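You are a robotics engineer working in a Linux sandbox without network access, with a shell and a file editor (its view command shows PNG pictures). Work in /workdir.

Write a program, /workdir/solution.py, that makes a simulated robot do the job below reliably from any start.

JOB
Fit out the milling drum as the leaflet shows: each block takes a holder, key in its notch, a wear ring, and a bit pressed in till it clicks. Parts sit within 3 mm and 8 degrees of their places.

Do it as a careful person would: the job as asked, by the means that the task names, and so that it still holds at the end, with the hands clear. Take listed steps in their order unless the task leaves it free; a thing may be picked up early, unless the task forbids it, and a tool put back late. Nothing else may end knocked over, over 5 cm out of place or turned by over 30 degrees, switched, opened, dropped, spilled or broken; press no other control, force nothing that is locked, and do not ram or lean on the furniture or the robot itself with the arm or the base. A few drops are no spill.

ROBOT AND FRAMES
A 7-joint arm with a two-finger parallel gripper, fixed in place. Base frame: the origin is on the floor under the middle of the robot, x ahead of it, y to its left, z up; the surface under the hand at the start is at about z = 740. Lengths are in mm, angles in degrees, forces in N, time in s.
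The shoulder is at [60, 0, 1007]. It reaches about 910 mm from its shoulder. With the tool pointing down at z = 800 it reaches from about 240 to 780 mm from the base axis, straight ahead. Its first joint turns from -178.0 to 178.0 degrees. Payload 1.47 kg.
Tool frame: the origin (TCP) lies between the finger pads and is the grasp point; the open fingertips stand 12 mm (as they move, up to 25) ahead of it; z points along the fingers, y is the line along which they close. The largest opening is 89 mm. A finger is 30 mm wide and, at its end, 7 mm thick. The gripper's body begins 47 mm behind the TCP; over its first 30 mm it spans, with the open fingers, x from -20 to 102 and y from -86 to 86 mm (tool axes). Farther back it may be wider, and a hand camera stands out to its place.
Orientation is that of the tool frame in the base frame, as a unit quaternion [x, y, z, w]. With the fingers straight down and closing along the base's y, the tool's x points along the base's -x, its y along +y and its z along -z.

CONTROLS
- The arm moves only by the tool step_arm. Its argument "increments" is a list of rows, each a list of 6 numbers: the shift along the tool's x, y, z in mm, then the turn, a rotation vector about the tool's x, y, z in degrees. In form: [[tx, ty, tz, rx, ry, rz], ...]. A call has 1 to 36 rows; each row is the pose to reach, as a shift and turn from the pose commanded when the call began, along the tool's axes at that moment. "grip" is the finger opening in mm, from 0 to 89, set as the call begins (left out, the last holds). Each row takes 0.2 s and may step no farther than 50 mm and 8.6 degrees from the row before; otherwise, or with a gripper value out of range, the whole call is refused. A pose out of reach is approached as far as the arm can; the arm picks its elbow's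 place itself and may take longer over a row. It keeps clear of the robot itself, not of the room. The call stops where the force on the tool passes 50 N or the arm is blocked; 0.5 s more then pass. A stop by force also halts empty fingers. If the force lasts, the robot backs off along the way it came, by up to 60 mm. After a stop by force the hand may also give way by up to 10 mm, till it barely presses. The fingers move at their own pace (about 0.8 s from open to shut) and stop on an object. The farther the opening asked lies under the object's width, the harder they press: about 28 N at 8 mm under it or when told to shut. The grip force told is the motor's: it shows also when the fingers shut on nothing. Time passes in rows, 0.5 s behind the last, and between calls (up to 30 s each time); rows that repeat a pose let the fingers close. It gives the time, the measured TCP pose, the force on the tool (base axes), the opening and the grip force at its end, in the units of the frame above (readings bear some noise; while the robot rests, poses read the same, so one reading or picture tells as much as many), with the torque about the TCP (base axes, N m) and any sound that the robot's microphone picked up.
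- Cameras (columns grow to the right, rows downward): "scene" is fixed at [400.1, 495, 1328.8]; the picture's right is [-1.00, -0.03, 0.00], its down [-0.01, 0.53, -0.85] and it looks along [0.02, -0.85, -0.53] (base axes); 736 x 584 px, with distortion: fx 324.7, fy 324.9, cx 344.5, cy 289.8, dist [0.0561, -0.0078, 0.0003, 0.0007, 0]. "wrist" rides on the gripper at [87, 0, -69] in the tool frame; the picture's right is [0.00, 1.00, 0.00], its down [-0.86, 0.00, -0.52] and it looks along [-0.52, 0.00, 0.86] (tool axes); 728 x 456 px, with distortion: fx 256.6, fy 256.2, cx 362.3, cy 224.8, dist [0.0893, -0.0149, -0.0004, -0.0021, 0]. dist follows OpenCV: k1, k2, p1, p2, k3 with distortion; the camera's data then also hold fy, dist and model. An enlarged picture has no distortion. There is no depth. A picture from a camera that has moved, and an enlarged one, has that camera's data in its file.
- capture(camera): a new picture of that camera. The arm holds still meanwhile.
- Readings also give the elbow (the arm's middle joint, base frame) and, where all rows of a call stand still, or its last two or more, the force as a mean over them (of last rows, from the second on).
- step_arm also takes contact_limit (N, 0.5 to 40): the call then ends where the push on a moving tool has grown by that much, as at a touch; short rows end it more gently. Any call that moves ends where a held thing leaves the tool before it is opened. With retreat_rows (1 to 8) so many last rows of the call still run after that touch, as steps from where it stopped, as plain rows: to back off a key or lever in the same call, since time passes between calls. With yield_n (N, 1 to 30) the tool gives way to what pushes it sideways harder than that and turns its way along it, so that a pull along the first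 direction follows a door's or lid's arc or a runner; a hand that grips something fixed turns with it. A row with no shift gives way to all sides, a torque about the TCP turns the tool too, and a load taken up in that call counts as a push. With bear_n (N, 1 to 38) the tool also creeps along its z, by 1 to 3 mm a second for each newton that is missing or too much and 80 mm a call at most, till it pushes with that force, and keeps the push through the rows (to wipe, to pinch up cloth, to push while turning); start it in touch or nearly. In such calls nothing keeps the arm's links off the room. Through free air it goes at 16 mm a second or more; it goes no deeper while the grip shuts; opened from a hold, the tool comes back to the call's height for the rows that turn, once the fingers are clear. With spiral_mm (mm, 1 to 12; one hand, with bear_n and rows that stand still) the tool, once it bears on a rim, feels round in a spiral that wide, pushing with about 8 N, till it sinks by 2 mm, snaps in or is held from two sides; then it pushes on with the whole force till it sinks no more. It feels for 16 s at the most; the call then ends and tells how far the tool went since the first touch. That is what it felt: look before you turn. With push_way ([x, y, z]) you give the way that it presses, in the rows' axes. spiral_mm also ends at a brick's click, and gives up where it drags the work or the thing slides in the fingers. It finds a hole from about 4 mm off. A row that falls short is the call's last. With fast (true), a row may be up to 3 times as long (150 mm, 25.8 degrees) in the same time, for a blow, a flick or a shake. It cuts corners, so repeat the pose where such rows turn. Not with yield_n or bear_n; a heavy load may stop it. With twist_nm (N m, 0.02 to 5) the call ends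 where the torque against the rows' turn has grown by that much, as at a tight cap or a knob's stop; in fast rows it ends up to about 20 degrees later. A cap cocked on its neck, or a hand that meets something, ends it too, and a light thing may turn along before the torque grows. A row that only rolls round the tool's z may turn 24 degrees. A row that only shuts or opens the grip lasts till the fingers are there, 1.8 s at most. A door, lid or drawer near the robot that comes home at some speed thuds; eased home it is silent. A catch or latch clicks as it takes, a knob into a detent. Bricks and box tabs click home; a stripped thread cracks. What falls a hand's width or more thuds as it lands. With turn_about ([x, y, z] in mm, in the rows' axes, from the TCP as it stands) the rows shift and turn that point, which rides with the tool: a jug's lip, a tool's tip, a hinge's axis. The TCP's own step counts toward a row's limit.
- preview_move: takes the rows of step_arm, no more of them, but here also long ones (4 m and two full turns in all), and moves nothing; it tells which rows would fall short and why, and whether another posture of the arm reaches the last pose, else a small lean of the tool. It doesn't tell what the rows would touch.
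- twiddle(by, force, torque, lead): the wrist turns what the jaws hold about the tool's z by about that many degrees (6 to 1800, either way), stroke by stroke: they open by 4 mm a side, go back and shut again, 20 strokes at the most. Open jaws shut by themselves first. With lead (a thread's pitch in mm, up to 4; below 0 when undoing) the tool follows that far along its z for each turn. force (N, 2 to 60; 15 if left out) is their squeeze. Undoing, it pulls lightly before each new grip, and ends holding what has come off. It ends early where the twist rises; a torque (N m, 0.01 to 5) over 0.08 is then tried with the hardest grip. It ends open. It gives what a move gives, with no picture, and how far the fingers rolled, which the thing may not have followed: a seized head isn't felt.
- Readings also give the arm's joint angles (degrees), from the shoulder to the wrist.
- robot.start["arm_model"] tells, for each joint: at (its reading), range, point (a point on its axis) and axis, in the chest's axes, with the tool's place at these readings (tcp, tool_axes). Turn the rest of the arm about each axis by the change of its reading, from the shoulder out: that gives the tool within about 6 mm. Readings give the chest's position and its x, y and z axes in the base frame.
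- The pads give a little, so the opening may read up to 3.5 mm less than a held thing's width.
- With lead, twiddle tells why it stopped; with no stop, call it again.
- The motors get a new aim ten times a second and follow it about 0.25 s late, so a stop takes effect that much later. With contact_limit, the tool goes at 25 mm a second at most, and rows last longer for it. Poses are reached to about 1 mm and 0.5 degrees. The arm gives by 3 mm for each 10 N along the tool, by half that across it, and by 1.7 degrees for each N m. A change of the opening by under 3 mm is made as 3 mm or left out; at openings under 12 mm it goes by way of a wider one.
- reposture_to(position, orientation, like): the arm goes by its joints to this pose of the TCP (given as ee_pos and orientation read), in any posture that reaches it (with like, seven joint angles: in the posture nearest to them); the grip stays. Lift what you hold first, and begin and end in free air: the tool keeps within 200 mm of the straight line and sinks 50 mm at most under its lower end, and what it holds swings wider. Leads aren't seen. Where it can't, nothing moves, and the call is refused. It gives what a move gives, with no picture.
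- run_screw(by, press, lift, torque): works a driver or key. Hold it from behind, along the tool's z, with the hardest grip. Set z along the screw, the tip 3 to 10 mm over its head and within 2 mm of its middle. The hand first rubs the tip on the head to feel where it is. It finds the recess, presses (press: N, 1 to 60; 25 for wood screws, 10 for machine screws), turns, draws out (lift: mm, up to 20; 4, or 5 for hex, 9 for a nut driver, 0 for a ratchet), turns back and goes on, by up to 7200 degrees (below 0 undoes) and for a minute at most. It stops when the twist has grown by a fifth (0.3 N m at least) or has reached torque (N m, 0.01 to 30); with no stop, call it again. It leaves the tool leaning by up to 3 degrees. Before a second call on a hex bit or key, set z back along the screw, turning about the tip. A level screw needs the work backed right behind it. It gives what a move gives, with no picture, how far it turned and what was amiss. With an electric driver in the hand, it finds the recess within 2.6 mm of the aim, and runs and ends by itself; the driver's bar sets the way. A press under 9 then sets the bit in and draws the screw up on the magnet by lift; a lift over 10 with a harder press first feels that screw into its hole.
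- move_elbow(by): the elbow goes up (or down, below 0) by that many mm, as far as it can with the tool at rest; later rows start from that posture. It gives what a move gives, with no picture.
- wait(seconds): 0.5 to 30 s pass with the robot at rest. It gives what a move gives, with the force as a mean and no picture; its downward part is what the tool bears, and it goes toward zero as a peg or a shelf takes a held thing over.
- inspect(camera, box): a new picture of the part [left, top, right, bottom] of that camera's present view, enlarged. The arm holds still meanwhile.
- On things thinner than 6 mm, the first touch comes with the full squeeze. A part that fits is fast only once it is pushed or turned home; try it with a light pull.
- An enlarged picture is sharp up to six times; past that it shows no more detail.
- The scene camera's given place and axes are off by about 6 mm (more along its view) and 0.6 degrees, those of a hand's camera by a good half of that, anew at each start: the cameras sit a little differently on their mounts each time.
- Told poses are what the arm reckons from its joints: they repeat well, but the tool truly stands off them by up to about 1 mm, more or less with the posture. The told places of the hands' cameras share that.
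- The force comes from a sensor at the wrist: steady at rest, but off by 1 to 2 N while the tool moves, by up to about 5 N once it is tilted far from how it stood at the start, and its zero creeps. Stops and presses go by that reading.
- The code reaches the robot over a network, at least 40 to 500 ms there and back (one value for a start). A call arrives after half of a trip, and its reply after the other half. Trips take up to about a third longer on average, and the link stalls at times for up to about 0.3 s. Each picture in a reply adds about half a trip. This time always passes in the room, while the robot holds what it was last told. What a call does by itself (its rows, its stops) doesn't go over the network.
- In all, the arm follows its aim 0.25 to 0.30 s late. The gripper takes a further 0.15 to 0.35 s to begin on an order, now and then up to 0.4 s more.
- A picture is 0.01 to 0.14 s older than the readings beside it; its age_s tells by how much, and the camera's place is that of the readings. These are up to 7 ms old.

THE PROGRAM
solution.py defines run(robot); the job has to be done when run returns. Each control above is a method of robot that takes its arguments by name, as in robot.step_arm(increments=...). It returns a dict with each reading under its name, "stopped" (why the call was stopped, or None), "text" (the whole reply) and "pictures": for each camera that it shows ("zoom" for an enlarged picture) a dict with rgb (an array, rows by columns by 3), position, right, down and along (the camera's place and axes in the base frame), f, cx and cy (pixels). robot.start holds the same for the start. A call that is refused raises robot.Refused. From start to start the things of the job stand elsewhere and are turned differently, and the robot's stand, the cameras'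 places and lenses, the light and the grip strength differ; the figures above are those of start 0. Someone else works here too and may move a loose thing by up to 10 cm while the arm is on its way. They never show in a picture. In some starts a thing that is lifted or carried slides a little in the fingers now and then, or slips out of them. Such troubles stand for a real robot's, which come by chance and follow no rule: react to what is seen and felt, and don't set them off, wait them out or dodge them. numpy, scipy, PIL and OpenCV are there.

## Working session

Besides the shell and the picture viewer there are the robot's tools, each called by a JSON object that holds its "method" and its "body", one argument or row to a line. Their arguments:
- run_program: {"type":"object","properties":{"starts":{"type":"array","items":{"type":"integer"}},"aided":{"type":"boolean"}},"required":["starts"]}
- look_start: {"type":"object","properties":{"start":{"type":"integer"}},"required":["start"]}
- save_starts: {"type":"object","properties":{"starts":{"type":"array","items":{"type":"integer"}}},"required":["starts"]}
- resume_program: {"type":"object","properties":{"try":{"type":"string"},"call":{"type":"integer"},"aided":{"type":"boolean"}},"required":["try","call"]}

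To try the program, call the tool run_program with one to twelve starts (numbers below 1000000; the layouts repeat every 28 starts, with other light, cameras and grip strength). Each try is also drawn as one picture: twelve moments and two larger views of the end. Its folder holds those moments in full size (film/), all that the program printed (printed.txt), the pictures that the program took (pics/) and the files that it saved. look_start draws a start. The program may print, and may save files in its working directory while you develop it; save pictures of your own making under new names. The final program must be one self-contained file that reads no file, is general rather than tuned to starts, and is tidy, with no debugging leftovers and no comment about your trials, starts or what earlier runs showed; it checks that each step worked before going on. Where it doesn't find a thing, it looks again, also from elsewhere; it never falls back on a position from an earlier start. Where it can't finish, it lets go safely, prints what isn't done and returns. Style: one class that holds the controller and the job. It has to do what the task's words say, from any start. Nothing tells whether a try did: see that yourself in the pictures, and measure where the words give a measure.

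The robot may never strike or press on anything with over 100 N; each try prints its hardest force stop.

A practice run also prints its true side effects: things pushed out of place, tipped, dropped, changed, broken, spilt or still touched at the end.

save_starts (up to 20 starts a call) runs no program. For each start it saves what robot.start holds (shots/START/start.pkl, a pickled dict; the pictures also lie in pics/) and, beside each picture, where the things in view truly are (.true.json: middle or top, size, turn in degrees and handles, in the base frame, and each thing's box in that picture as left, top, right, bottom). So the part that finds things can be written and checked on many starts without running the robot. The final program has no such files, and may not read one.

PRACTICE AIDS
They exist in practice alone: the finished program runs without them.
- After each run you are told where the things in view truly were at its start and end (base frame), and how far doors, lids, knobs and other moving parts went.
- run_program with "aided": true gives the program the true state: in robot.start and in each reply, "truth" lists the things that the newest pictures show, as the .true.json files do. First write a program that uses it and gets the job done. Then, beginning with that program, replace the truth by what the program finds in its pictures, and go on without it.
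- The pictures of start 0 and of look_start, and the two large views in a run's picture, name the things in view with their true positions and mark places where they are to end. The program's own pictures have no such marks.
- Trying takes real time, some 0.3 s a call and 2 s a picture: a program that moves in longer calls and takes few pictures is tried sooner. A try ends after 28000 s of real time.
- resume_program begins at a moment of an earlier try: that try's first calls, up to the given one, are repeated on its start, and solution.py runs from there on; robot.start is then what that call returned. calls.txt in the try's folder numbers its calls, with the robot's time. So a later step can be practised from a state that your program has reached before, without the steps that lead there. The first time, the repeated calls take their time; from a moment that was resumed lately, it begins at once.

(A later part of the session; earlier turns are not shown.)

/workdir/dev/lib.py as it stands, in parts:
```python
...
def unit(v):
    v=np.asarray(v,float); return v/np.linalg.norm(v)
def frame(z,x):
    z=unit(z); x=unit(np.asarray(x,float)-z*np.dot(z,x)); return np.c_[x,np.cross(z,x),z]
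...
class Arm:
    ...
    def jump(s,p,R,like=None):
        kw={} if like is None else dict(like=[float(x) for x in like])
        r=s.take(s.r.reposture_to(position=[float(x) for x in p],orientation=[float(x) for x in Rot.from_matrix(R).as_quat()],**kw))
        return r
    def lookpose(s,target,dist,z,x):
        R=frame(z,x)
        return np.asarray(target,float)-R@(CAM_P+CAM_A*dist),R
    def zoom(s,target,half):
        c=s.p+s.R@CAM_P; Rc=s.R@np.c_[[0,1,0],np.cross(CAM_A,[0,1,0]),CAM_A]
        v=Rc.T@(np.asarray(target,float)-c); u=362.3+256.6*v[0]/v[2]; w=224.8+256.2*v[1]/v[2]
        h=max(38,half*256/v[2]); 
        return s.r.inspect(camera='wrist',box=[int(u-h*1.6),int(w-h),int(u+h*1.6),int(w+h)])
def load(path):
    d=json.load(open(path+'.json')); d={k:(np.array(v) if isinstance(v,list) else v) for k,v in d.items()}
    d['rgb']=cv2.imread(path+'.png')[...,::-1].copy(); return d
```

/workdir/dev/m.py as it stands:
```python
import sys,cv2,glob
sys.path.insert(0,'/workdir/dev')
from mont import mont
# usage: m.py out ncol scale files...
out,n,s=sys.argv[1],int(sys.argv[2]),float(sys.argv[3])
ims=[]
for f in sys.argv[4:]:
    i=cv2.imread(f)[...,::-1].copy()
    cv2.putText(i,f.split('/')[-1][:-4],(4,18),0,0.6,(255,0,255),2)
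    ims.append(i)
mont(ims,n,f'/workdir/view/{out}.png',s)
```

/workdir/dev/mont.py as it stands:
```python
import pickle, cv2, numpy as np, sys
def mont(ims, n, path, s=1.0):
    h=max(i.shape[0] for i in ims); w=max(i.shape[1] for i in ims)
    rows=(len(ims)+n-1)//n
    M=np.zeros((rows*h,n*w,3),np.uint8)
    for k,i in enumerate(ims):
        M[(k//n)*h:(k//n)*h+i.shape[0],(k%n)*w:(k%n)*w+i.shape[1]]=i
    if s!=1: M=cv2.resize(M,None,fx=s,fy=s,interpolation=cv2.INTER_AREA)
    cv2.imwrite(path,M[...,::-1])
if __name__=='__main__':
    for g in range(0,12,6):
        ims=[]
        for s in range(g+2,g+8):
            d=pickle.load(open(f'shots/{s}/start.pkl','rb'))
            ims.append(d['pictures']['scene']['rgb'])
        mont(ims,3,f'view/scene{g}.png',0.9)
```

View /workdir/view/a.png

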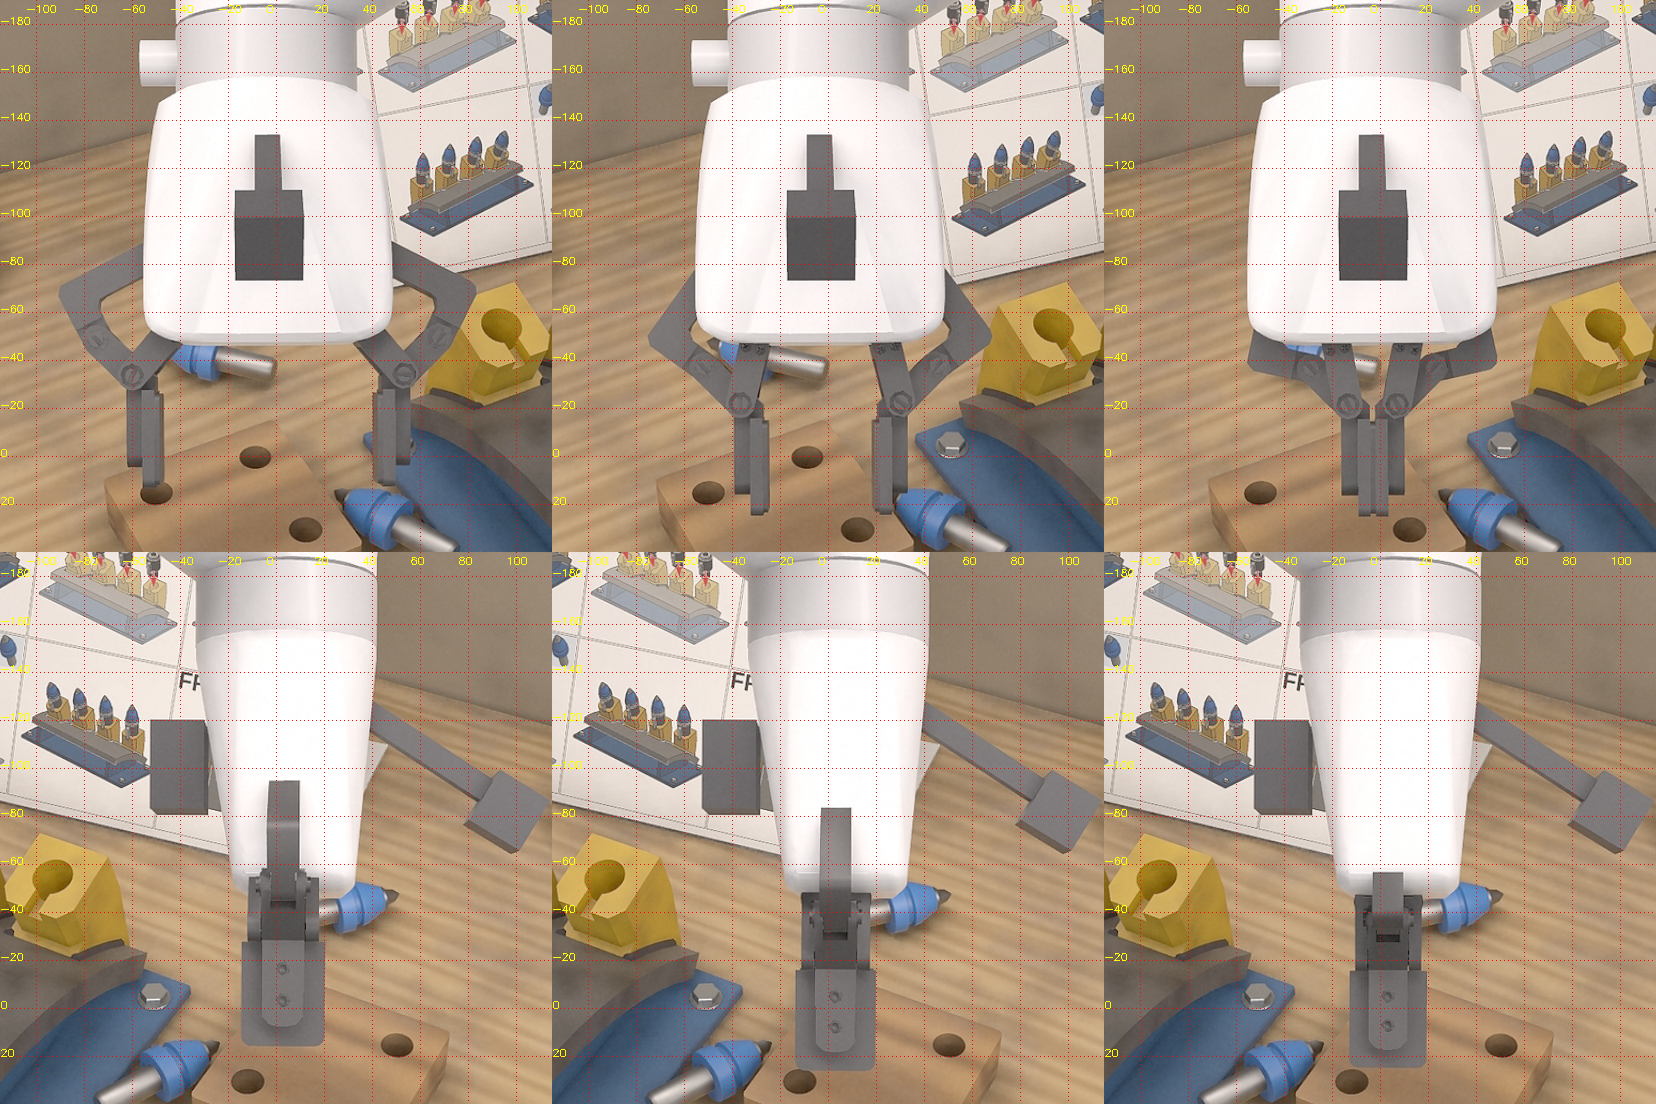

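```bash
cd /workdir; cat > dev/fit0.py <<'E'
from lib import *
from scipy.optimize import least_squares
np.set_printoptions(suppress=True,precision=2,linewidth=160)
class View:
    def __init__(s,c):
        s.rgb=c['rgb']; s.p0=c['position']; s.R0=Rot.from_matrix(np.c_[c['right'],c['down'],c['along']]).as_matrix()
        s.f=c['f']; s.c=np.array([c['cx'],c['cy']]); s.set(np.zeros(6))
        lab=cv2.cvtColor(s.rgb.astype('f4')/255,cv2.COLOR_RGB2Lab); s.lab=cv2.GaussianBlur(lab,(0,0),0.8)
    def set(s,k):
        s.p=s.p0+s.R0@k[:3]; s.R=s.R0@Rot.from_rotvec(k[3:],degrees=True).as_matrix()
    def proj(s,X):
        v=(X-s.p)@s.R; return s.c+s.f*v[...,:2]/v[...,2:]
    def seek(s,X,T,reach):
        uv=s.proj(X); t=s.proj(X+T*.3)-uv; t/=np.linalg.norm(t,axis=1)[:,None]+1e-9; n=np.c_[-t[:,1],t[:,0]]
        k=np.arange(-reach-1,reach+1.01,.5)
        g=0
        for o in(-2,0,2):
            q=(uv[:,None]+k[None,:,None]*n[:,None]+o*t[:,None]).astype('f4')
            g=g+cv2.remap(s.lab,q[...,0],q[...,1],1,borderMode=1)/3
        g=np.linalg.norm(g[:,2:]-g[:,:-2],axis=2); k=k[1:-1]
        pk=(g[:,1:-1]>=g[:,2:])&(g[:,1:-1]>g[:,:-2])
        w=np.where(pk,np.sqrt(g[:,1:-1])*np.exp(-.5*(k[1:-1]/(reach*.6))**2),0)
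        i=w.argmax(1)+1; r=np.arange(len(i)); a,b,c=g[r,i-1],g[r,i],g[r,i+1]
        off=k[i]+.25*(a-c)/np.minimum(a-2*b+c,-1e-6)
        h,wd=s.lab.shape[:2]
        ok=(w.max(1)>0)&(uv[:,0]>3)&(uv[:,0]<wd-4)&(uv[:,1]>3)&(uv[:,1]<h-4)&(b>0.5)
        return uv+n*off[:,None],n,ok*np.minimum(1,b/2)
def line(a,b,n):
    a=np.array(a,float);b=np.array(b,float);k=(np.arange(n)+.5)/n*.84+.08
    return a+k[:,None]*(b-a),np.tile(unit(b-a),(n,1))
def arc(r,z,n,a0=0,a1=360):
    a=np.radians(a0+(np.arange(n)+.5)/n*(a1-a0)); return np.c_[r*np.cos(a),r*np.sin(a),z+0*a],np.c_[-np.sin(a),np.cos(a),0*a]
def cat(L): return np.vstack([l[0] for l in L]),np.vstack([l[1] for l in L])
def draw(v,X,col=(255,0,255),im=None,s=1):
    im=cv2.resize(v.rgb,None,fx=s,fy=s,interpolation=cv2.INTER_CUBIC) if im is None else im
    for u in (v.proj(X)+.5)*s-.5: cv2.circle(im,(int(u[0]*16),int(u[1]*16)),12,col,-1,cv2.LINE_AA,4)
    return im
def solve(views,model,x,setcam,prior,reaches):
    for reach in reaches:
        setcam(x); M=[]
        for i,v in enumerate(views):
            X,T=model(x,i); M.append(v.seek(X,T,reach))
        def res(x):
            setcam(x)
            return np.concatenate([((v.proj(model(x,i)[0])-m[0])*m[1]).sum(1)*m[2] for i,(v,m) in enumerate(zip(views,M))]+[prior(x)])
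        r=least_squares(res,x,loss='cauchy',f_scale=max(.5,reach/5),max_nfev=12,x_scale='jac'); x=r.x
        print(reach,np.median(np.abs(r.fun[r.fun!=0])).round(3),end='; ')
    print(); setcam(x)
    return x
E
cat > dev/fitdrum.py <<'E'
from fit0 import *
from mont import mont
P='/workdir/runs/005_start3/pics/'
views=[View(load(P+n+'_zoom')) for n in('004','008','011','015')]
# face frame: x toward notch, z out of bore
def face(g):
    hw,top,bot,cx,cy,r,nw=g
    L=[line([-top,-hw,0],[-top,hw,0],14),arc(r,0,30,30,330)]
    for s in(1,-1):
        L+=[line([-top,s*hw,0],[bot-cx,s*hw,0],12),line([bot-cx,s*hw,0],[bot,s*(hw-cy),0],4),line([bot,s*(hw-cy),0],[bot,s*nw,0],4),line([r,s*nw,0],[bot,s*nw,0],5)]
    return cat(L)
def model(x,i):
    X,T=face(x[6:13]); L=[]
    for b in x[13:].reshape(4,6):
        R=(Rot.from_euler('z',b[3],degrees=True)*Rot.from_euler('y',b[4],degrees=True)*Rot.from_euler('x',b[5],degrees=True)).as_matrix()
        L.append((X@R.T+b[:3],T@R.T))
    return cat(L)
def setcam(x):
    for v in views: v.set(x[:6])
x=np.r_[np.zeros(6),30,29,26,10,10,14.5,6,546.5,221,874.5,180,30,0,584.4,140.6,868,180,23,0,621.5,61,859,180,16,0,656.4,-19.6,845.3,180,9,0]
x=solve(views,model,x,setcam,lambda x:x[:6]/[3,3,3,.4,.4,.4]*.5,[10,10,8,6,4,3,2,2])
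print(x[:6],x[6:13]);print(x[13:].reshape(4,6))
mont([draw(v,model(x,0)[0]) for v in views],2,'/workdir/view/a.png')
np.save('x_drum.npy',x)
E
cd dev; python3 fitdrum.py
```

```text
10 0.158; 10 0.133; 8 0.12; 6 0.114; 4 0.111; 3 0.109; 2 0.109; 2 0.11; 
[ 1.61  0.33 -0.01 -0.08 -0.07  0.41] [28.07 29.01 29.07 10.06  8.08 14.13  5.62]
[[549.21 219.7  875.98 179.76  34.02   0.03]
 [585.03 139.81 870.13 179.76  28.06  -0.12]
 [620.13  60.04 860.55 179.67  22.08  -0.11]
 [653.96 -19.79 847.32 179.72  15.86  -0.19]]
```

View /workdir/view/a.png

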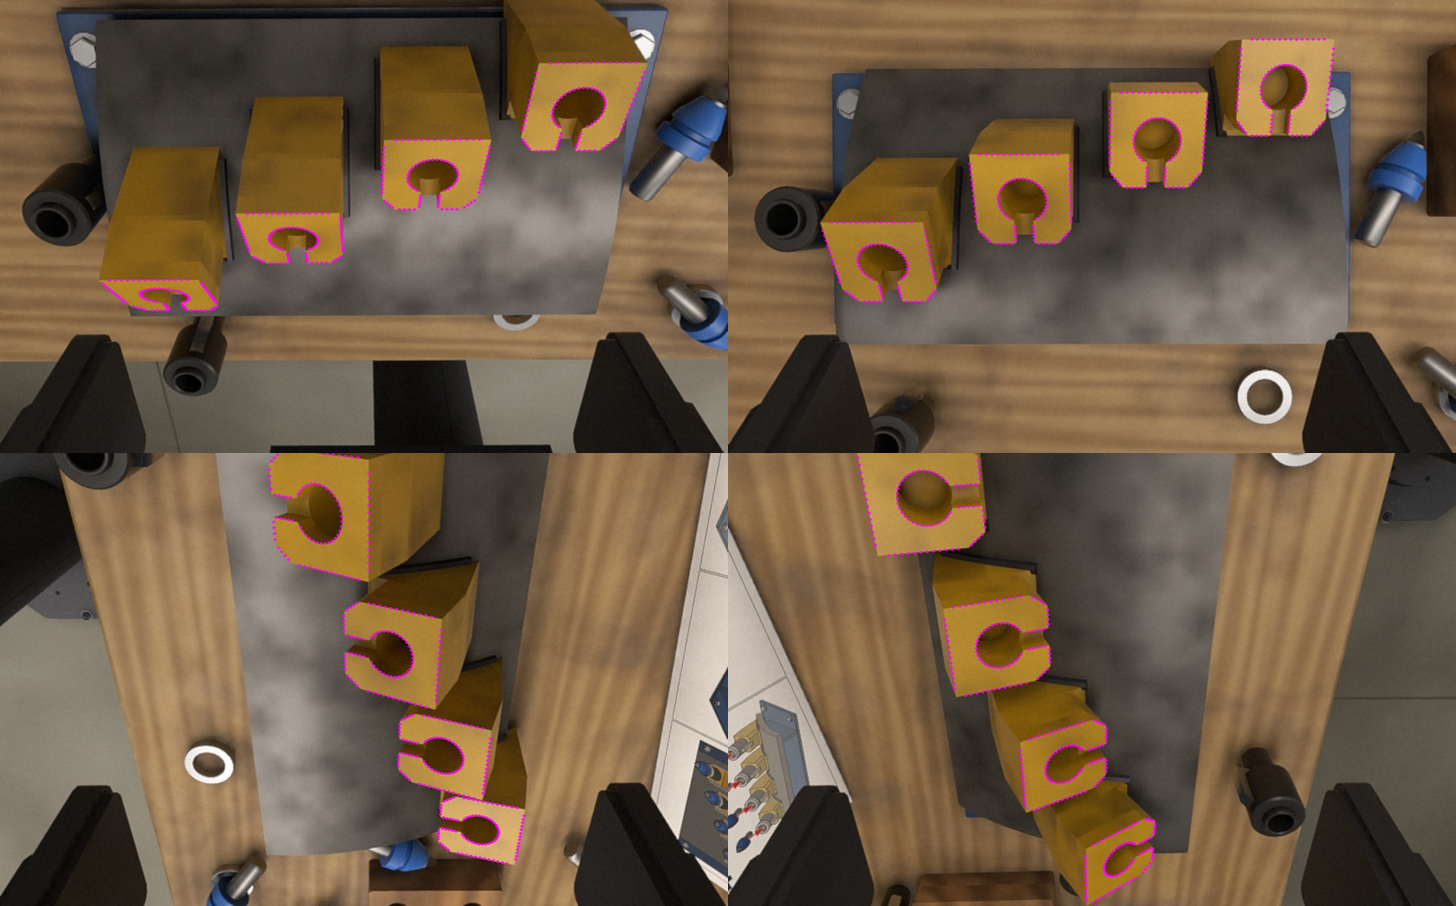

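```bash
cd /workdir; cat > solution.py <<'E'
import sys; sys.path.insert(0,'/workdir/dev')
from lib import *
def run(robot):
    a=Arm(robot)
    def look(t,dist,z,x,half,full=False):
        p,R=a.lookpose(t,dist,z,x)
        try: a.jump(p,R)
        except robot.Refused as e: print('refused',e); return
        print(np.round(p),a.p,a.q,a.last['t'])
        if full: robot.capture(camera='wrist')
        a.zoom(t,half)
    D=[580,-40,850]
    for z,x in (([0,0,-1],[1,0,0]),([0.6,0,-0.86],[1,0,0]),([0,0,-1],[0,1,0]),([0,0,-1],[0,-1,0])):
        look(D,340,z,x,120)
    H=[467,201,761]
    for z,x in (([0.5,0,-0.86],[1,0,0]),([0,0,-1],[1,0,0]),([0,0,-1],[0,1,0]),([0,0,-1],[0,-1,0])):
        look(H,300,z,x,50)
    B=[346,-465,759]
    a.jump([450,-200,1050],frame([0,0,-1],[1,0,0]))
    for z,x in (([0.5,0,-0.86],[1,0,0]),([0,0,-1],[1,0,0]),([0,0,-1],[0,1,0]),([0,0,-1],[0,-1,0])):
        look(B,260,z,x,50)
    a.jump([450,-200,1050],frame([0,0,-1],[1,0,0]))
    for t in ([500,-350,740],[520,-40,740],[520,300,740]):
        look(t,520,[0.5,0,-0.86],[1,0,0],200,True)
E
```

```text
(no output)
```

{"method": "run_program", "body": {
  "starts": [15]
}}

```text
start 15: the program ran to its end; ended at 46 s after 35 calls; force stops 0; side effects: none; picture: runs/007_start15/film.png
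truly, at the start (base frame, mm): bit holder middle [387.0, 105.0, 781.0], turned 109.0 degrees; wear ring middle [480.0, -349.0, 745.0], turned -104.0 degrees; bit holder middle [467.0, 201.0, 761.0], turned -169.0 degrees; wear ring middle [407.0, -23.0, 745.0], turned 138.0 degrees; bit holder middle [612.0, 201.0, 781.0], turned -96.0 degrees; wear ring middle [516.0, -583.0, 745.0], turned -29.0 degrees; bit holder middle [581.0, 275.0, 781.0], turned -120.0 degrees; wear ring middle [635.0, -493.0, 745.0], turned 55.0 degrees; cutter bit middle [745.0, -77.0, 759.0], turned -132.0 degrees; cutter bit middle [346.0, -465.0, 759.0], turned 173.0 degrees; cutter bit middle [572.0, -531.0, 759.0], turned -154.0 degrees; cutter bit middle [386.0, -217.0, 759.0], turned -36.0 degrees
truly, at the end (base frame, mm): bit holder middle [387.0, 105.0, 781.0], turned 109.0 degrees; wear ring middle [480.0, -349.0, 745.0], turned -104.0 degrees; bit holder middle [467.0, 201.0, 761.0], turned -169.0 degrees; wear ring middle [407.0, -23.0, 745.0], turned 138.0 degrees; bit holder middle [612.0, 201.0, 781.0], turned -96.0 degrees; wear ring middle [516.0, -583.0, 745.0], turned -29.0 degrees; bit holder middle [581.0, 275.0, 781.0], turned -120.0 degrees; wear ring middle [635.0, -493.0, 745.0], turned 55.0 degrees; cutter bit middle [745.0, -77.0, 759.0], turned -132.0 degrees; cutter bit middle [346.0, -465.0, 759.0], turned 173.0 degrees; cutter bit middle [572.0, -531.0, 759.0], turned -154.0 degrees; cutter bit middle [386.0, -217.0, 759.0], turned -36.0 degrees; holder block middle [480.0, 313.0, 758.0], turned -97.0 degrees
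[ 669.  -40. 1071.] [ 669.3  -40.9 1071.3] [  8.5  31.9 -20.8  57.7  10.7  92.2  -9.1] 3.3
[ 526.  -40. 1082.] [ 526.   -40.1 1082.4] [ -3.1 -26.3  -2.4 137.4   3.5  34.2  -7.8] 5.8
[ 580.   49. 1071.] [ 580.2   49.  1071.5] [-10.2   9.1  17.4  89.2  -2.9  82.1 -82.5] 8.2
[ 580. -129. 1071.] [ 580.4 -128.8 1071.3] [  2.3  12.3 -18.8  85.2   3.9  83.1  73.3] 12.2
[432. 201. 957.] [430.8 201.3 956.6] [ 26.1 -23.4   6.6 151.1 -27.8  29.   54.6] 14.7
[535. 201. 948.] [535.5 201.1 948.2] [ 25.    9.7  -2.1 108.2   0.3  62.1  22.6] 16.5
[467. 269. 948.] [466.5 269.4 947.8] [ 25.6   4.5   8.2 114.9  -0.7  60.6 -56. ] 19.0
[467. 133. 948.] [466.8 132.6 947.7] [-72.5 -46.1  74.4 124.2  45.5  76.7  72.6] 22.6
[ 310. -465.  915.] [ 309.9 -464.9  914.7] [-68.1   8.9  -2.9 120.1  40.2  47.9 -97.7] 28.0
[ 393. -465.  912.] [ 393.4 -465.2  911.2] [-40.3  23.2 -16.6  96.7   7.5  61.3 -59.3] 29.7
[ 346. -418.  912.] [ 345.7 -417.2  912.3] [ -95.8   13.3   42.8  114.   -10.7   56.6 -137.8] 32.2
[ 346. -512.  912.] [ 346.2 -513.   912. ] [-31.1  30.1 -37.2  92.   19.6  64.6  16.8] 36.2
[ 468. -350. 1156.] [ 469.3 -349.  1155.3] [-34.8  -4.3 -13.6  99.7  23.1  65.5 -54.6] 41.1
[ 488.  -40. 1156.] [ 488.8  -41.1 1155.6] [-28.5 -32.5  15.7 125.7  17.6  57.  -18.7] 43.7
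[ 488.  300. 1156.] [ 488.6  299.8 1156.4] [-33.9 -24.6  61.9 105.7   7.6  59.4  28.6] 45.8
```

```bash
cd /workdir; D=$(ls -d runs/*start15 | tail -1); ls $D/pics/*.png | xargs -n1 basename | tr '\n' ' '; Z=($D/pics/*zoom.png); python3 dev/m.py a 2 1 ${Z[@]:4:4};  python3 dev/m.py b 2 1 ${Z[@]:0:2} ${Z[@]:12:3} $(ls $D/pics/*wrist.png | tail -2 | head -1)
```

```text
000_scene.png 000_wrist.png 002_zoom.png 005_zoom.png 007_zoom.png 010_zoom.png 012_zoom.png 014_zoom.png 017_zoom.png 019_zoom.png 023_zoom.png 025_zoom.png 028_zoom.png 030_zoom.png 034_wrist.png 035_zoom.png 037_wrist.png 038_zoom.png 041_wrist.png 042_zoom.png 
```

View /workdir/view/a.png

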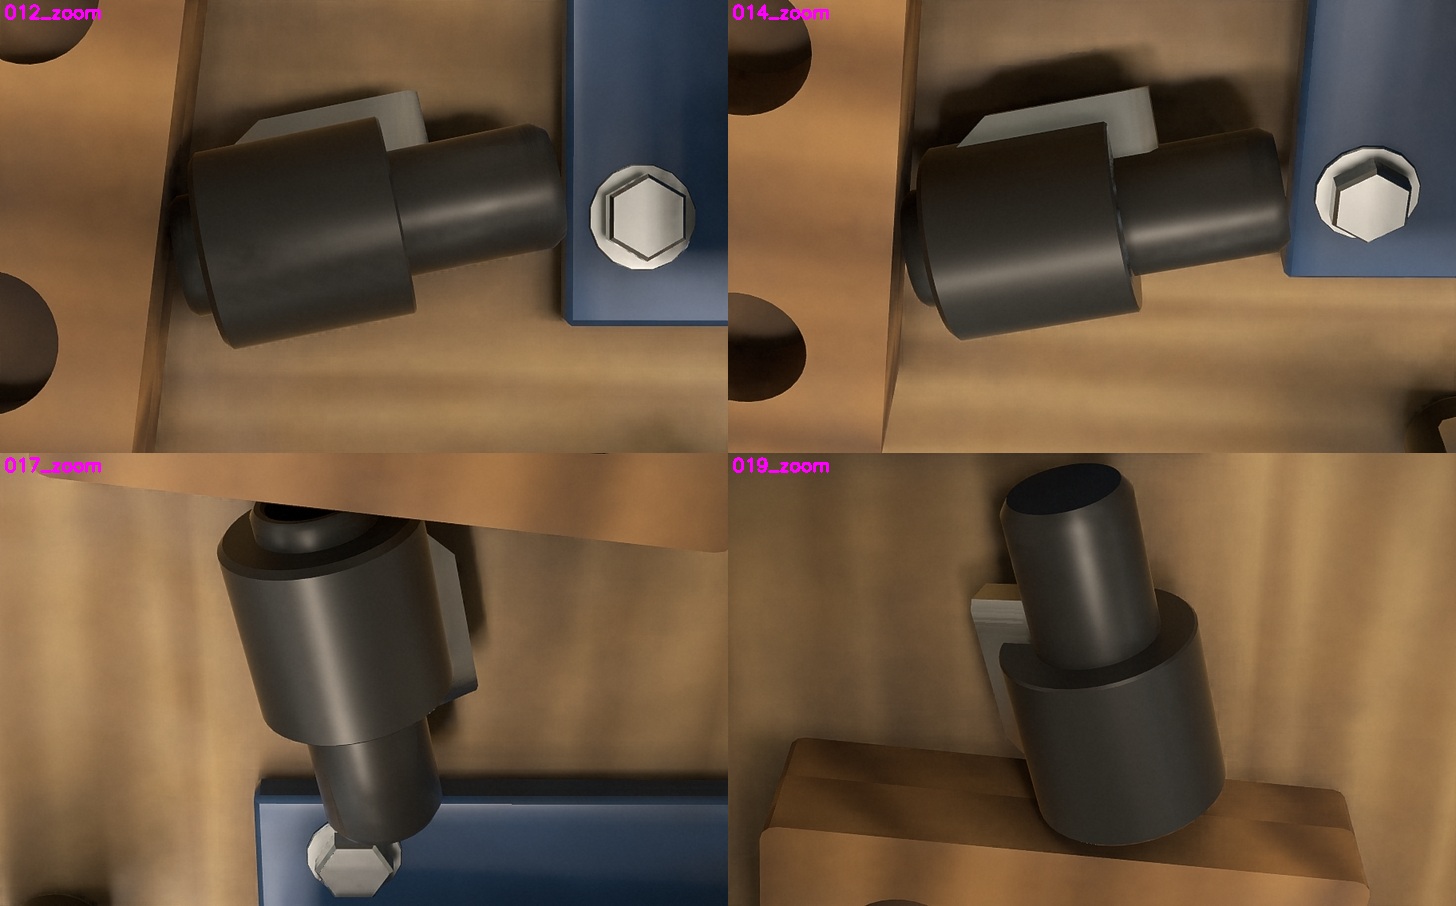

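View /workdir/view/b.png

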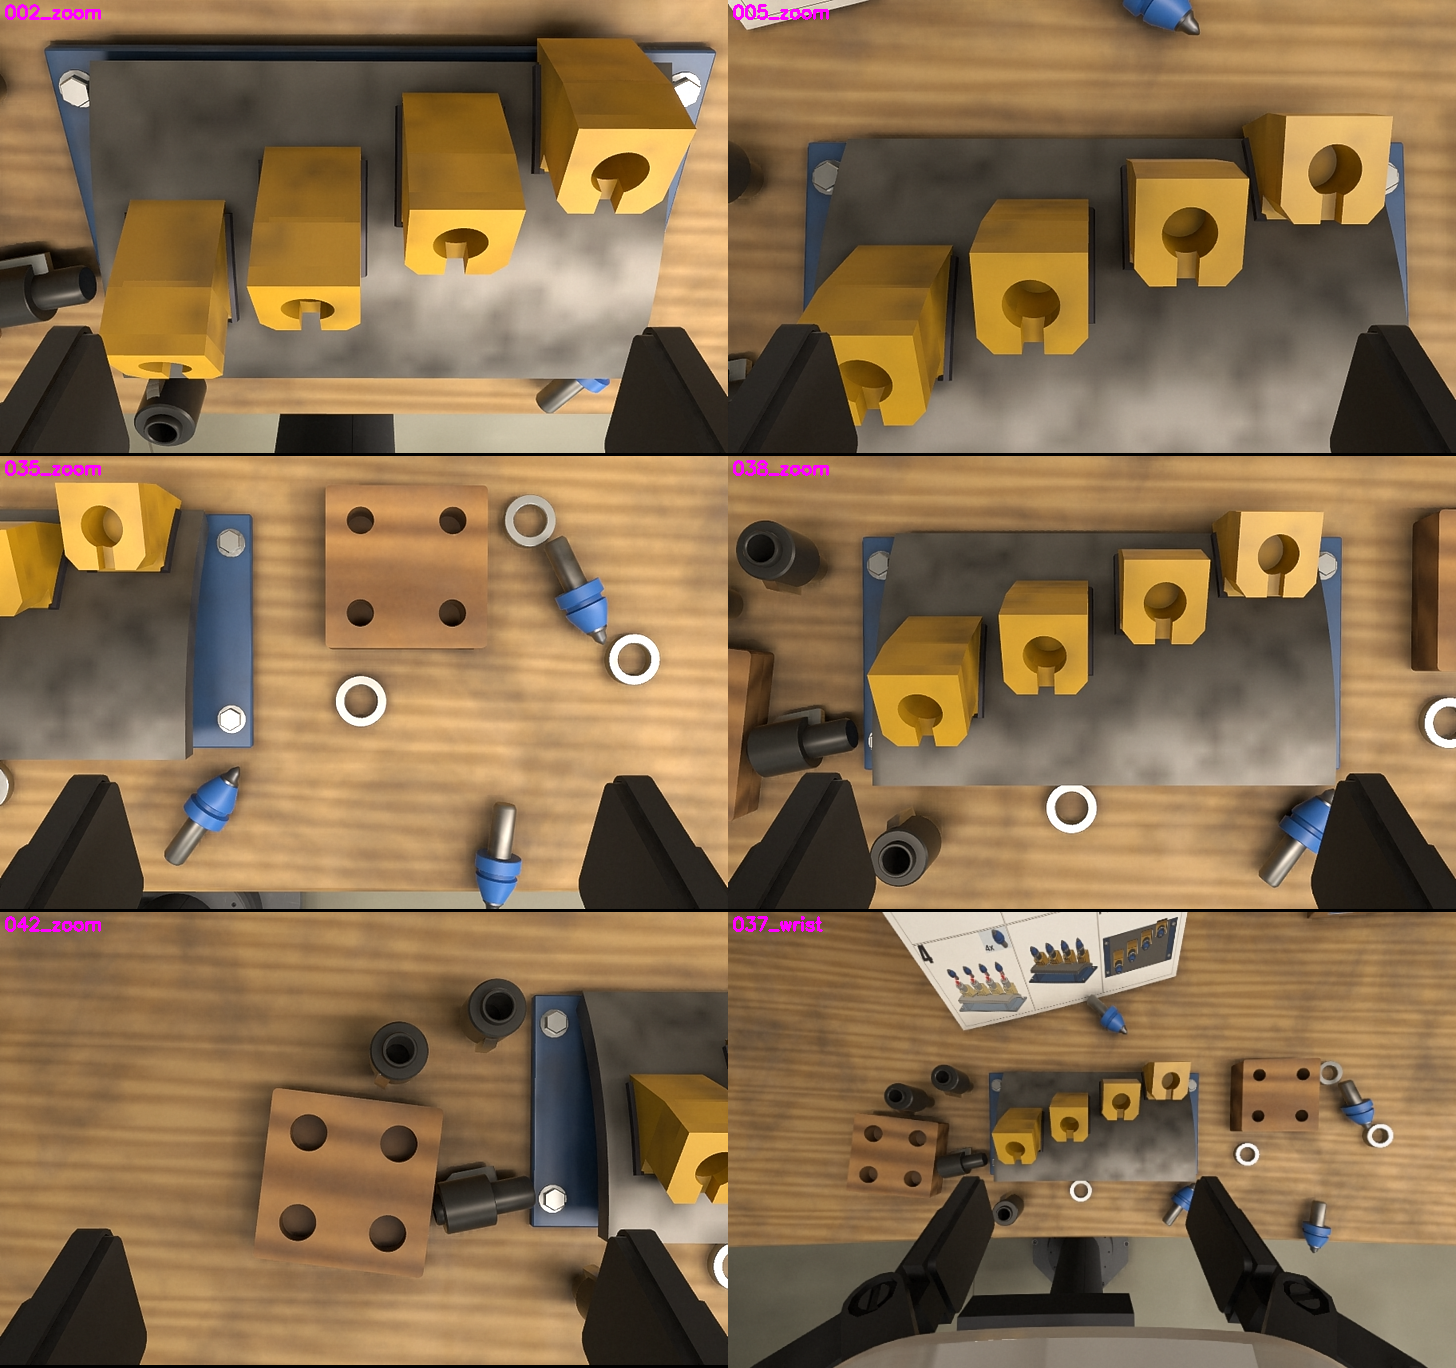

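```bash
cd /workdir/dev; cat > fit15.py <<'E'
from fit0 import *
from tri import tri,ray
from mont import mont
P='/workdir/runs/007_start15/pics/'
V={n:View(load(P+n+'_zoom')) for n in '002 005 007 010 012 014 017 019 023 025 028 030 035 038 042'.split()}
def face():
    hw,top,bot,cx,cy,r,nw=28,29,29,10,8,14.1,5.6
    L=[line([-top,-hw,0],[-top,hw,0],14),arc(r,0,30,30,330)]
    for s in(1,-1):
        L+=[line([-top,s*hw,0],[bot-cx,s*hw,0],12),line([bot-cx,s*hw,0],[bot,s*(hw-cy),0],4),line([bot,s*(hw-cy),0],[bot,s*nw,0],4),line([r,s*nw,0],[bot,s*nw,0],5)]
    return cat(L)
X0,T0=face()
def model(x,i):
    L=[]
    for b in x[6:].reshape(4,6):
        R=(Rot.from_euler('z',b[3],degrees=True)*Rot.from_euler('y',b[4],degrees=True)*Rot.from_euler('x',b[5],degrees=True)).as_matrix()
        L.append((X0@R.T+b[:3],T0@R.T))
    return cat(L)
def setcam(x):
    for v in V.values(): v.set(x[:6])
def rayv(v,u,w): return unit(v.R@np.array([(u-v.c[0])/v.f,(w-v.c[1])/v.f,1]))
def onz(v,u,w,z):
    d=rayv(v,u,w); return v.p+d*(z-v.p[2])/d[2]
def tr(*o):
    A=np.zeros((3,3));b=np.zeros(3)
    for v,u,w in o:
        d=rayv(v,u,w);M=np.eye(3)-np.outer(d,d);A+=M;b+=M@v.p
    return np.linalg.solve(A,b)
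if __name__=='__main__':
    B=[onz(V['038'],u-728,w-456,z) for u,w,z in((920,707,876),(1045,656,870),(1165,603,860.5),(1278,552,847))]
    print(np.array(B))
    x=np.r_[np.zeros(6),np.concatenate([np.r_[b,180,t,0] for b,t in zip(B,(34,28,22,16))])]
    views=[V[n] for n in '002 005 007 010 038'.split()]
    x=solve(views,model,x,setcam,lambda x:x[:6]/[3,3,3,.4,.4,.4]*.5,[12,12,10,8,6,4,3,2,2])
    print(x[:6]);print(x[6:].reshape(4,6)); np.save('x15.npy',x)
    v=V['035']
    print('plate',onz(v,253,514-456,750),onz(v,253,746-456,750),'bolts',onz(v,231,542-456,758),onz(v,231,719-456,758))
    print('bit block',[onz(v,u,w-456,780) for u,w in((325,486),(488,486),(488,648),(325,648),(360,520),(453,520),(453,613),(360,613),(346,520),(374,520))])
    v=V['042']
    print('plate',onz(v,531,995-912,750),onz(v,531,1225-912,750))
    print('holder block',[onz(v,u,w-912,776) for u,w in((274,1088),(443,1109),(423,1278),(254,1255),(308,1133),(398,1143),(387,1233),(297,1222),(290,1133),(327,1133))])
    print('shell',tr((V['042'],583,991-912),(V['038'],893-728,533-456),(V['002'],90,61)),tr((V['042'],608,1241-912),(V['038'],872-728,785-456)),tr((V['035'],186,759-456),(V['038'],1335-728,785-456)),tr((V['035'],204,510-456),(V['002'],672,63)))
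    print('block back',tr((V['038'],905-728,617-456),(V['002'],129,200)),tr((V['038'],981-728,617-456),(V['002'],224,200)))
    v=V['014'];w=V['012']
    print('key',tr((w,414,90),(v,1148-728,87),(V['019'],971-728,600-453),(V['017'],477,683-453)),tr((w,259,120),(v,986-728,115),(V['017'],455,554-453)),tr((w,235,144),(v,958-728,146)), tr((V['019'],975-728,585-453),(V['017'],477,690-453)))
E
python3 fit15.py
cat > fitparts.py <<'E'
from fit15 import *
x15=np.load('x15.npy'); setcam(x15)
def rev_edges(prof,cam):
    # prof: outer profile (r,z) bottom->top ; cam in part frame
    L=[];prof=np.array(prof,float);d=np.hypot(*cam[:2]);a0=np.arctan2(cam[1],cam[0])
    for (r0,z0),(r1,z1) in zip(prof[:-1],prof[1:]):
        if z1-z0>2.5:
            k=(r1-r0)/(z1-z0); c=np.clip((r0+k*(cam[2]-z0))/d,-1,1)
            for s in(1,-1):
                a=a0+s*np.arccos(c); L.append(line([r0*np.cos(a),r0*np.sin(a),z0],[r1*np.cos(a),r1*np.sin(a),z1],8))
    for r,z in prof:
        if r>0.1: L.append(arc(r,z,36))
    return cat(L)
def visible(prof,X,cam):
    prof=np.array(prof,float); d=cam-X; d/=np.linalg.norm(d,axis=1)[:,None]
    Q=X[:,None]+d[:,None]*np.r_[.5,1,1.5,2,3,4:80:2.][None,:,None]
    R=np.interp(Q[...,2],prof[:,1]+np.arange(len(prof))*1e-4,prof[:,0],0,0)
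    return ~(np.hypot(Q[...,0],Q[...,1])<R-.12).any(1)
def run(names,prof,x,reaches,out):
    views=[V[n] for n in names.split()]
    def pose(x): return Rot.from_euler('ZY',x[3:5],degrees=True).as_matrix(),x[:3]
    for reach in reaches:
        R,p=pose(x); vis=[]
        for v in views:
            c=(v.p-p)@R; vis.append(visible(prof(x[5:]),rev_edges(prof(x[5:]),c)[0],c))
        def model(x,i):
            R,p=pose(x);X,T=rev_edges(prof(x[5:]),(views[i].p-p)@R); return X[vis[i]]@R.T+p,T[vis[i]]@R.T
        x0=x.copy()
        x=solve(views,model,x,lambda x:0,lambda x:(x-x0)*.3,[reach])
    print(x[:5],prof(x[5:])); mont([draw(v,model(x,i)[0]) for i,v in enumerate(views)],2,f'/workdir/view/{out}.png'); return x
if __name__=='__main__':
    v=V['012']; a=onz(v,560,187,762); b=onz(v,175,255,762); print(a,b,np.linalg.norm(a-b))
    def hp(g):
        r1,c1,z1,R,z2,c2,rb,z3=g
        return np.round([(r1-c1,0),(r1,c1),(r1,z1),(R,z1),(R,z2-c2),(R-c2,z2),(rb,z2),(rb,z3-1.5),(rb-1,z3)],9)
    x=run('012 014 017 019',hp,np.r_[a,np.degrees(np.arctan2(*(b-a)[1::-1])),90,13.5,2,35,22,76,1.5,13,83],[14,12,10,8,6,4,3],'a')
    R=Rot.from_euler('ZY',x[3:5],degrees=True).as_matrix();v=V['014'];w=V['012']
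    for K in (tr((w,414,90),(v,1148-728,87),(V['019'],971-728,600-453),(V['017'],477,683-453)),tr((w,259,120),(v,986-728,115),(V['017'],455,554-453)),tr((w,235,144),(v,958-728,146)), tr((V['019'],975-728,585-453),(V['017'],477,690-453))):
        k=(K-x[:3])@R; print('key',k,np.hypot(*k[:2]),np.degrees(np.arctan2(k[1],k[0])))
    v=V['023']; s=6
    ax=np.array([np.cos(np.radians(173)),np.sin(np.radians(173)),0]); c=np.array([346,-465,759.]); n=unit(np.cross(ax,v.p-c))
    A,B=np.meshgrid(np.arange(-60,60,1/s),np.arange(-25,25,1/s)); q=v.proj(c+A[...,None]*ax+B[...,None]*n).astype('f4')
    im=cv2.remap(v.rgb,q[...,0],q[...,1],1); im[::5*s,::3]=255; im[::3,::5*s]=255; cv2.imwrite('/workdir/view/b.png',im[...,::-1])
E
python3 fitparts.py | tail -20
```

```text
[[ 507.56   69.65  876.  ]
 [ 540.31  -10.35  870.  ]
 [ 575.74  -89.8   860.5 ]
 [ 612.21 -169.34  847.  ]]
12 0.402; 12 0.289; 10 0.284; 8 0.277; 6 0.267; 4 0.23; 3 0.193; 2 0.182; 2 0.177; 
[ 0.38  2.75 -0.45 -0.28  0.08 -0.02]
[[ 499.77   69.24  875.08  179.95   34.02    0.08]
 [ 535.91  -10.67  869.47  179.95   28.      0.03]
 [ 571.23  -90.46  860.13  179.89   22.05    0.05]
 [ 605.37 -170.17  847.26  179.85   16.      0.05]]
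plate [ 639.99 -258.23  750.  ] [ 442.85 -257.21  750.  ] bolts [ 614.69 -241.17  758.  ] [ 466.64 -240.27  758.  ]
bit block [array([ 654.31, -321.04,  780.  ]), array([ 654.27, -450.95,  780.  ]), array([ 525.31, -451.53,  780.  ]), array([ 525.4 , -320.76,  780.  ]), array([ 627.39, -348.9 ,  780.  ]), array([ 627.36, -423.13,  780.  ]), array([ 553.34, -423.35,  780.  ]), array([ 553.38, -348.85,  780.  ]), array([ 627.39, -337.73,  780.  ]), array([ 627.38, -360.07,  780.  ])]
plate [639.46 156.84 750.  ] [442.89 155.53 750.  ]
holder block [array([558.21, 372.03, 776.  ]), array([541.41, 234.88, 776.  ]), array([403.6 , 250.65, 776.  ]), array([422.23, 388.5 , 776.  ]), array([521.76, 344.46, 776.  ]), array([513.75, 271.34, 776.  ]), array([440.39, 280.11, 776.  ]), array([449.26, 353.43, 776.  ]), array([521.74, 359.08, 776.  ]), array([521.78, 329.03, 776.  ])]
shell [638.57 119.38 768.69] [442.81 119.53 823.81] [ 441.86 -220.91  822.22] [ 638.02 -221.08  768.14]
block back [566.76  98.9  805.42] [566.81  42.05 805.46]
key [494.19 189.05 753.65] [487.93 223.51 755.24] [482.4  228.92 759.54] [493.82 186.88 751.58]
14 1.678; 
12 1.6; 
10 1.466; 
8 1.334; 
6 1.08; 
4 0.829; 
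3 0.697; 
[473.02 159.06 760.85 100.82  88.98] [[13.86  0.  ]
 [13.93  0.06]
 [13.93 35.42]
 [21.77 35.42]
 [21.77 75.35]
 [21.73 75.39]
 [13.48 75.39]
 [13.48 82.12]
 [12.48 83.62]]
key [  7.64 -26.43  25.35] 27.51317123242601 -73.86794596948222
key [  6.68 -26.75  60.4 ] 27.56946702286852 -75.96805717691778
key [  2.5  -22.34  66.82] 22.47463044901781 -83.6136109866351
key [  9.68 -25.65  23.25] 27.421445799825634 -69.32069912002402
```

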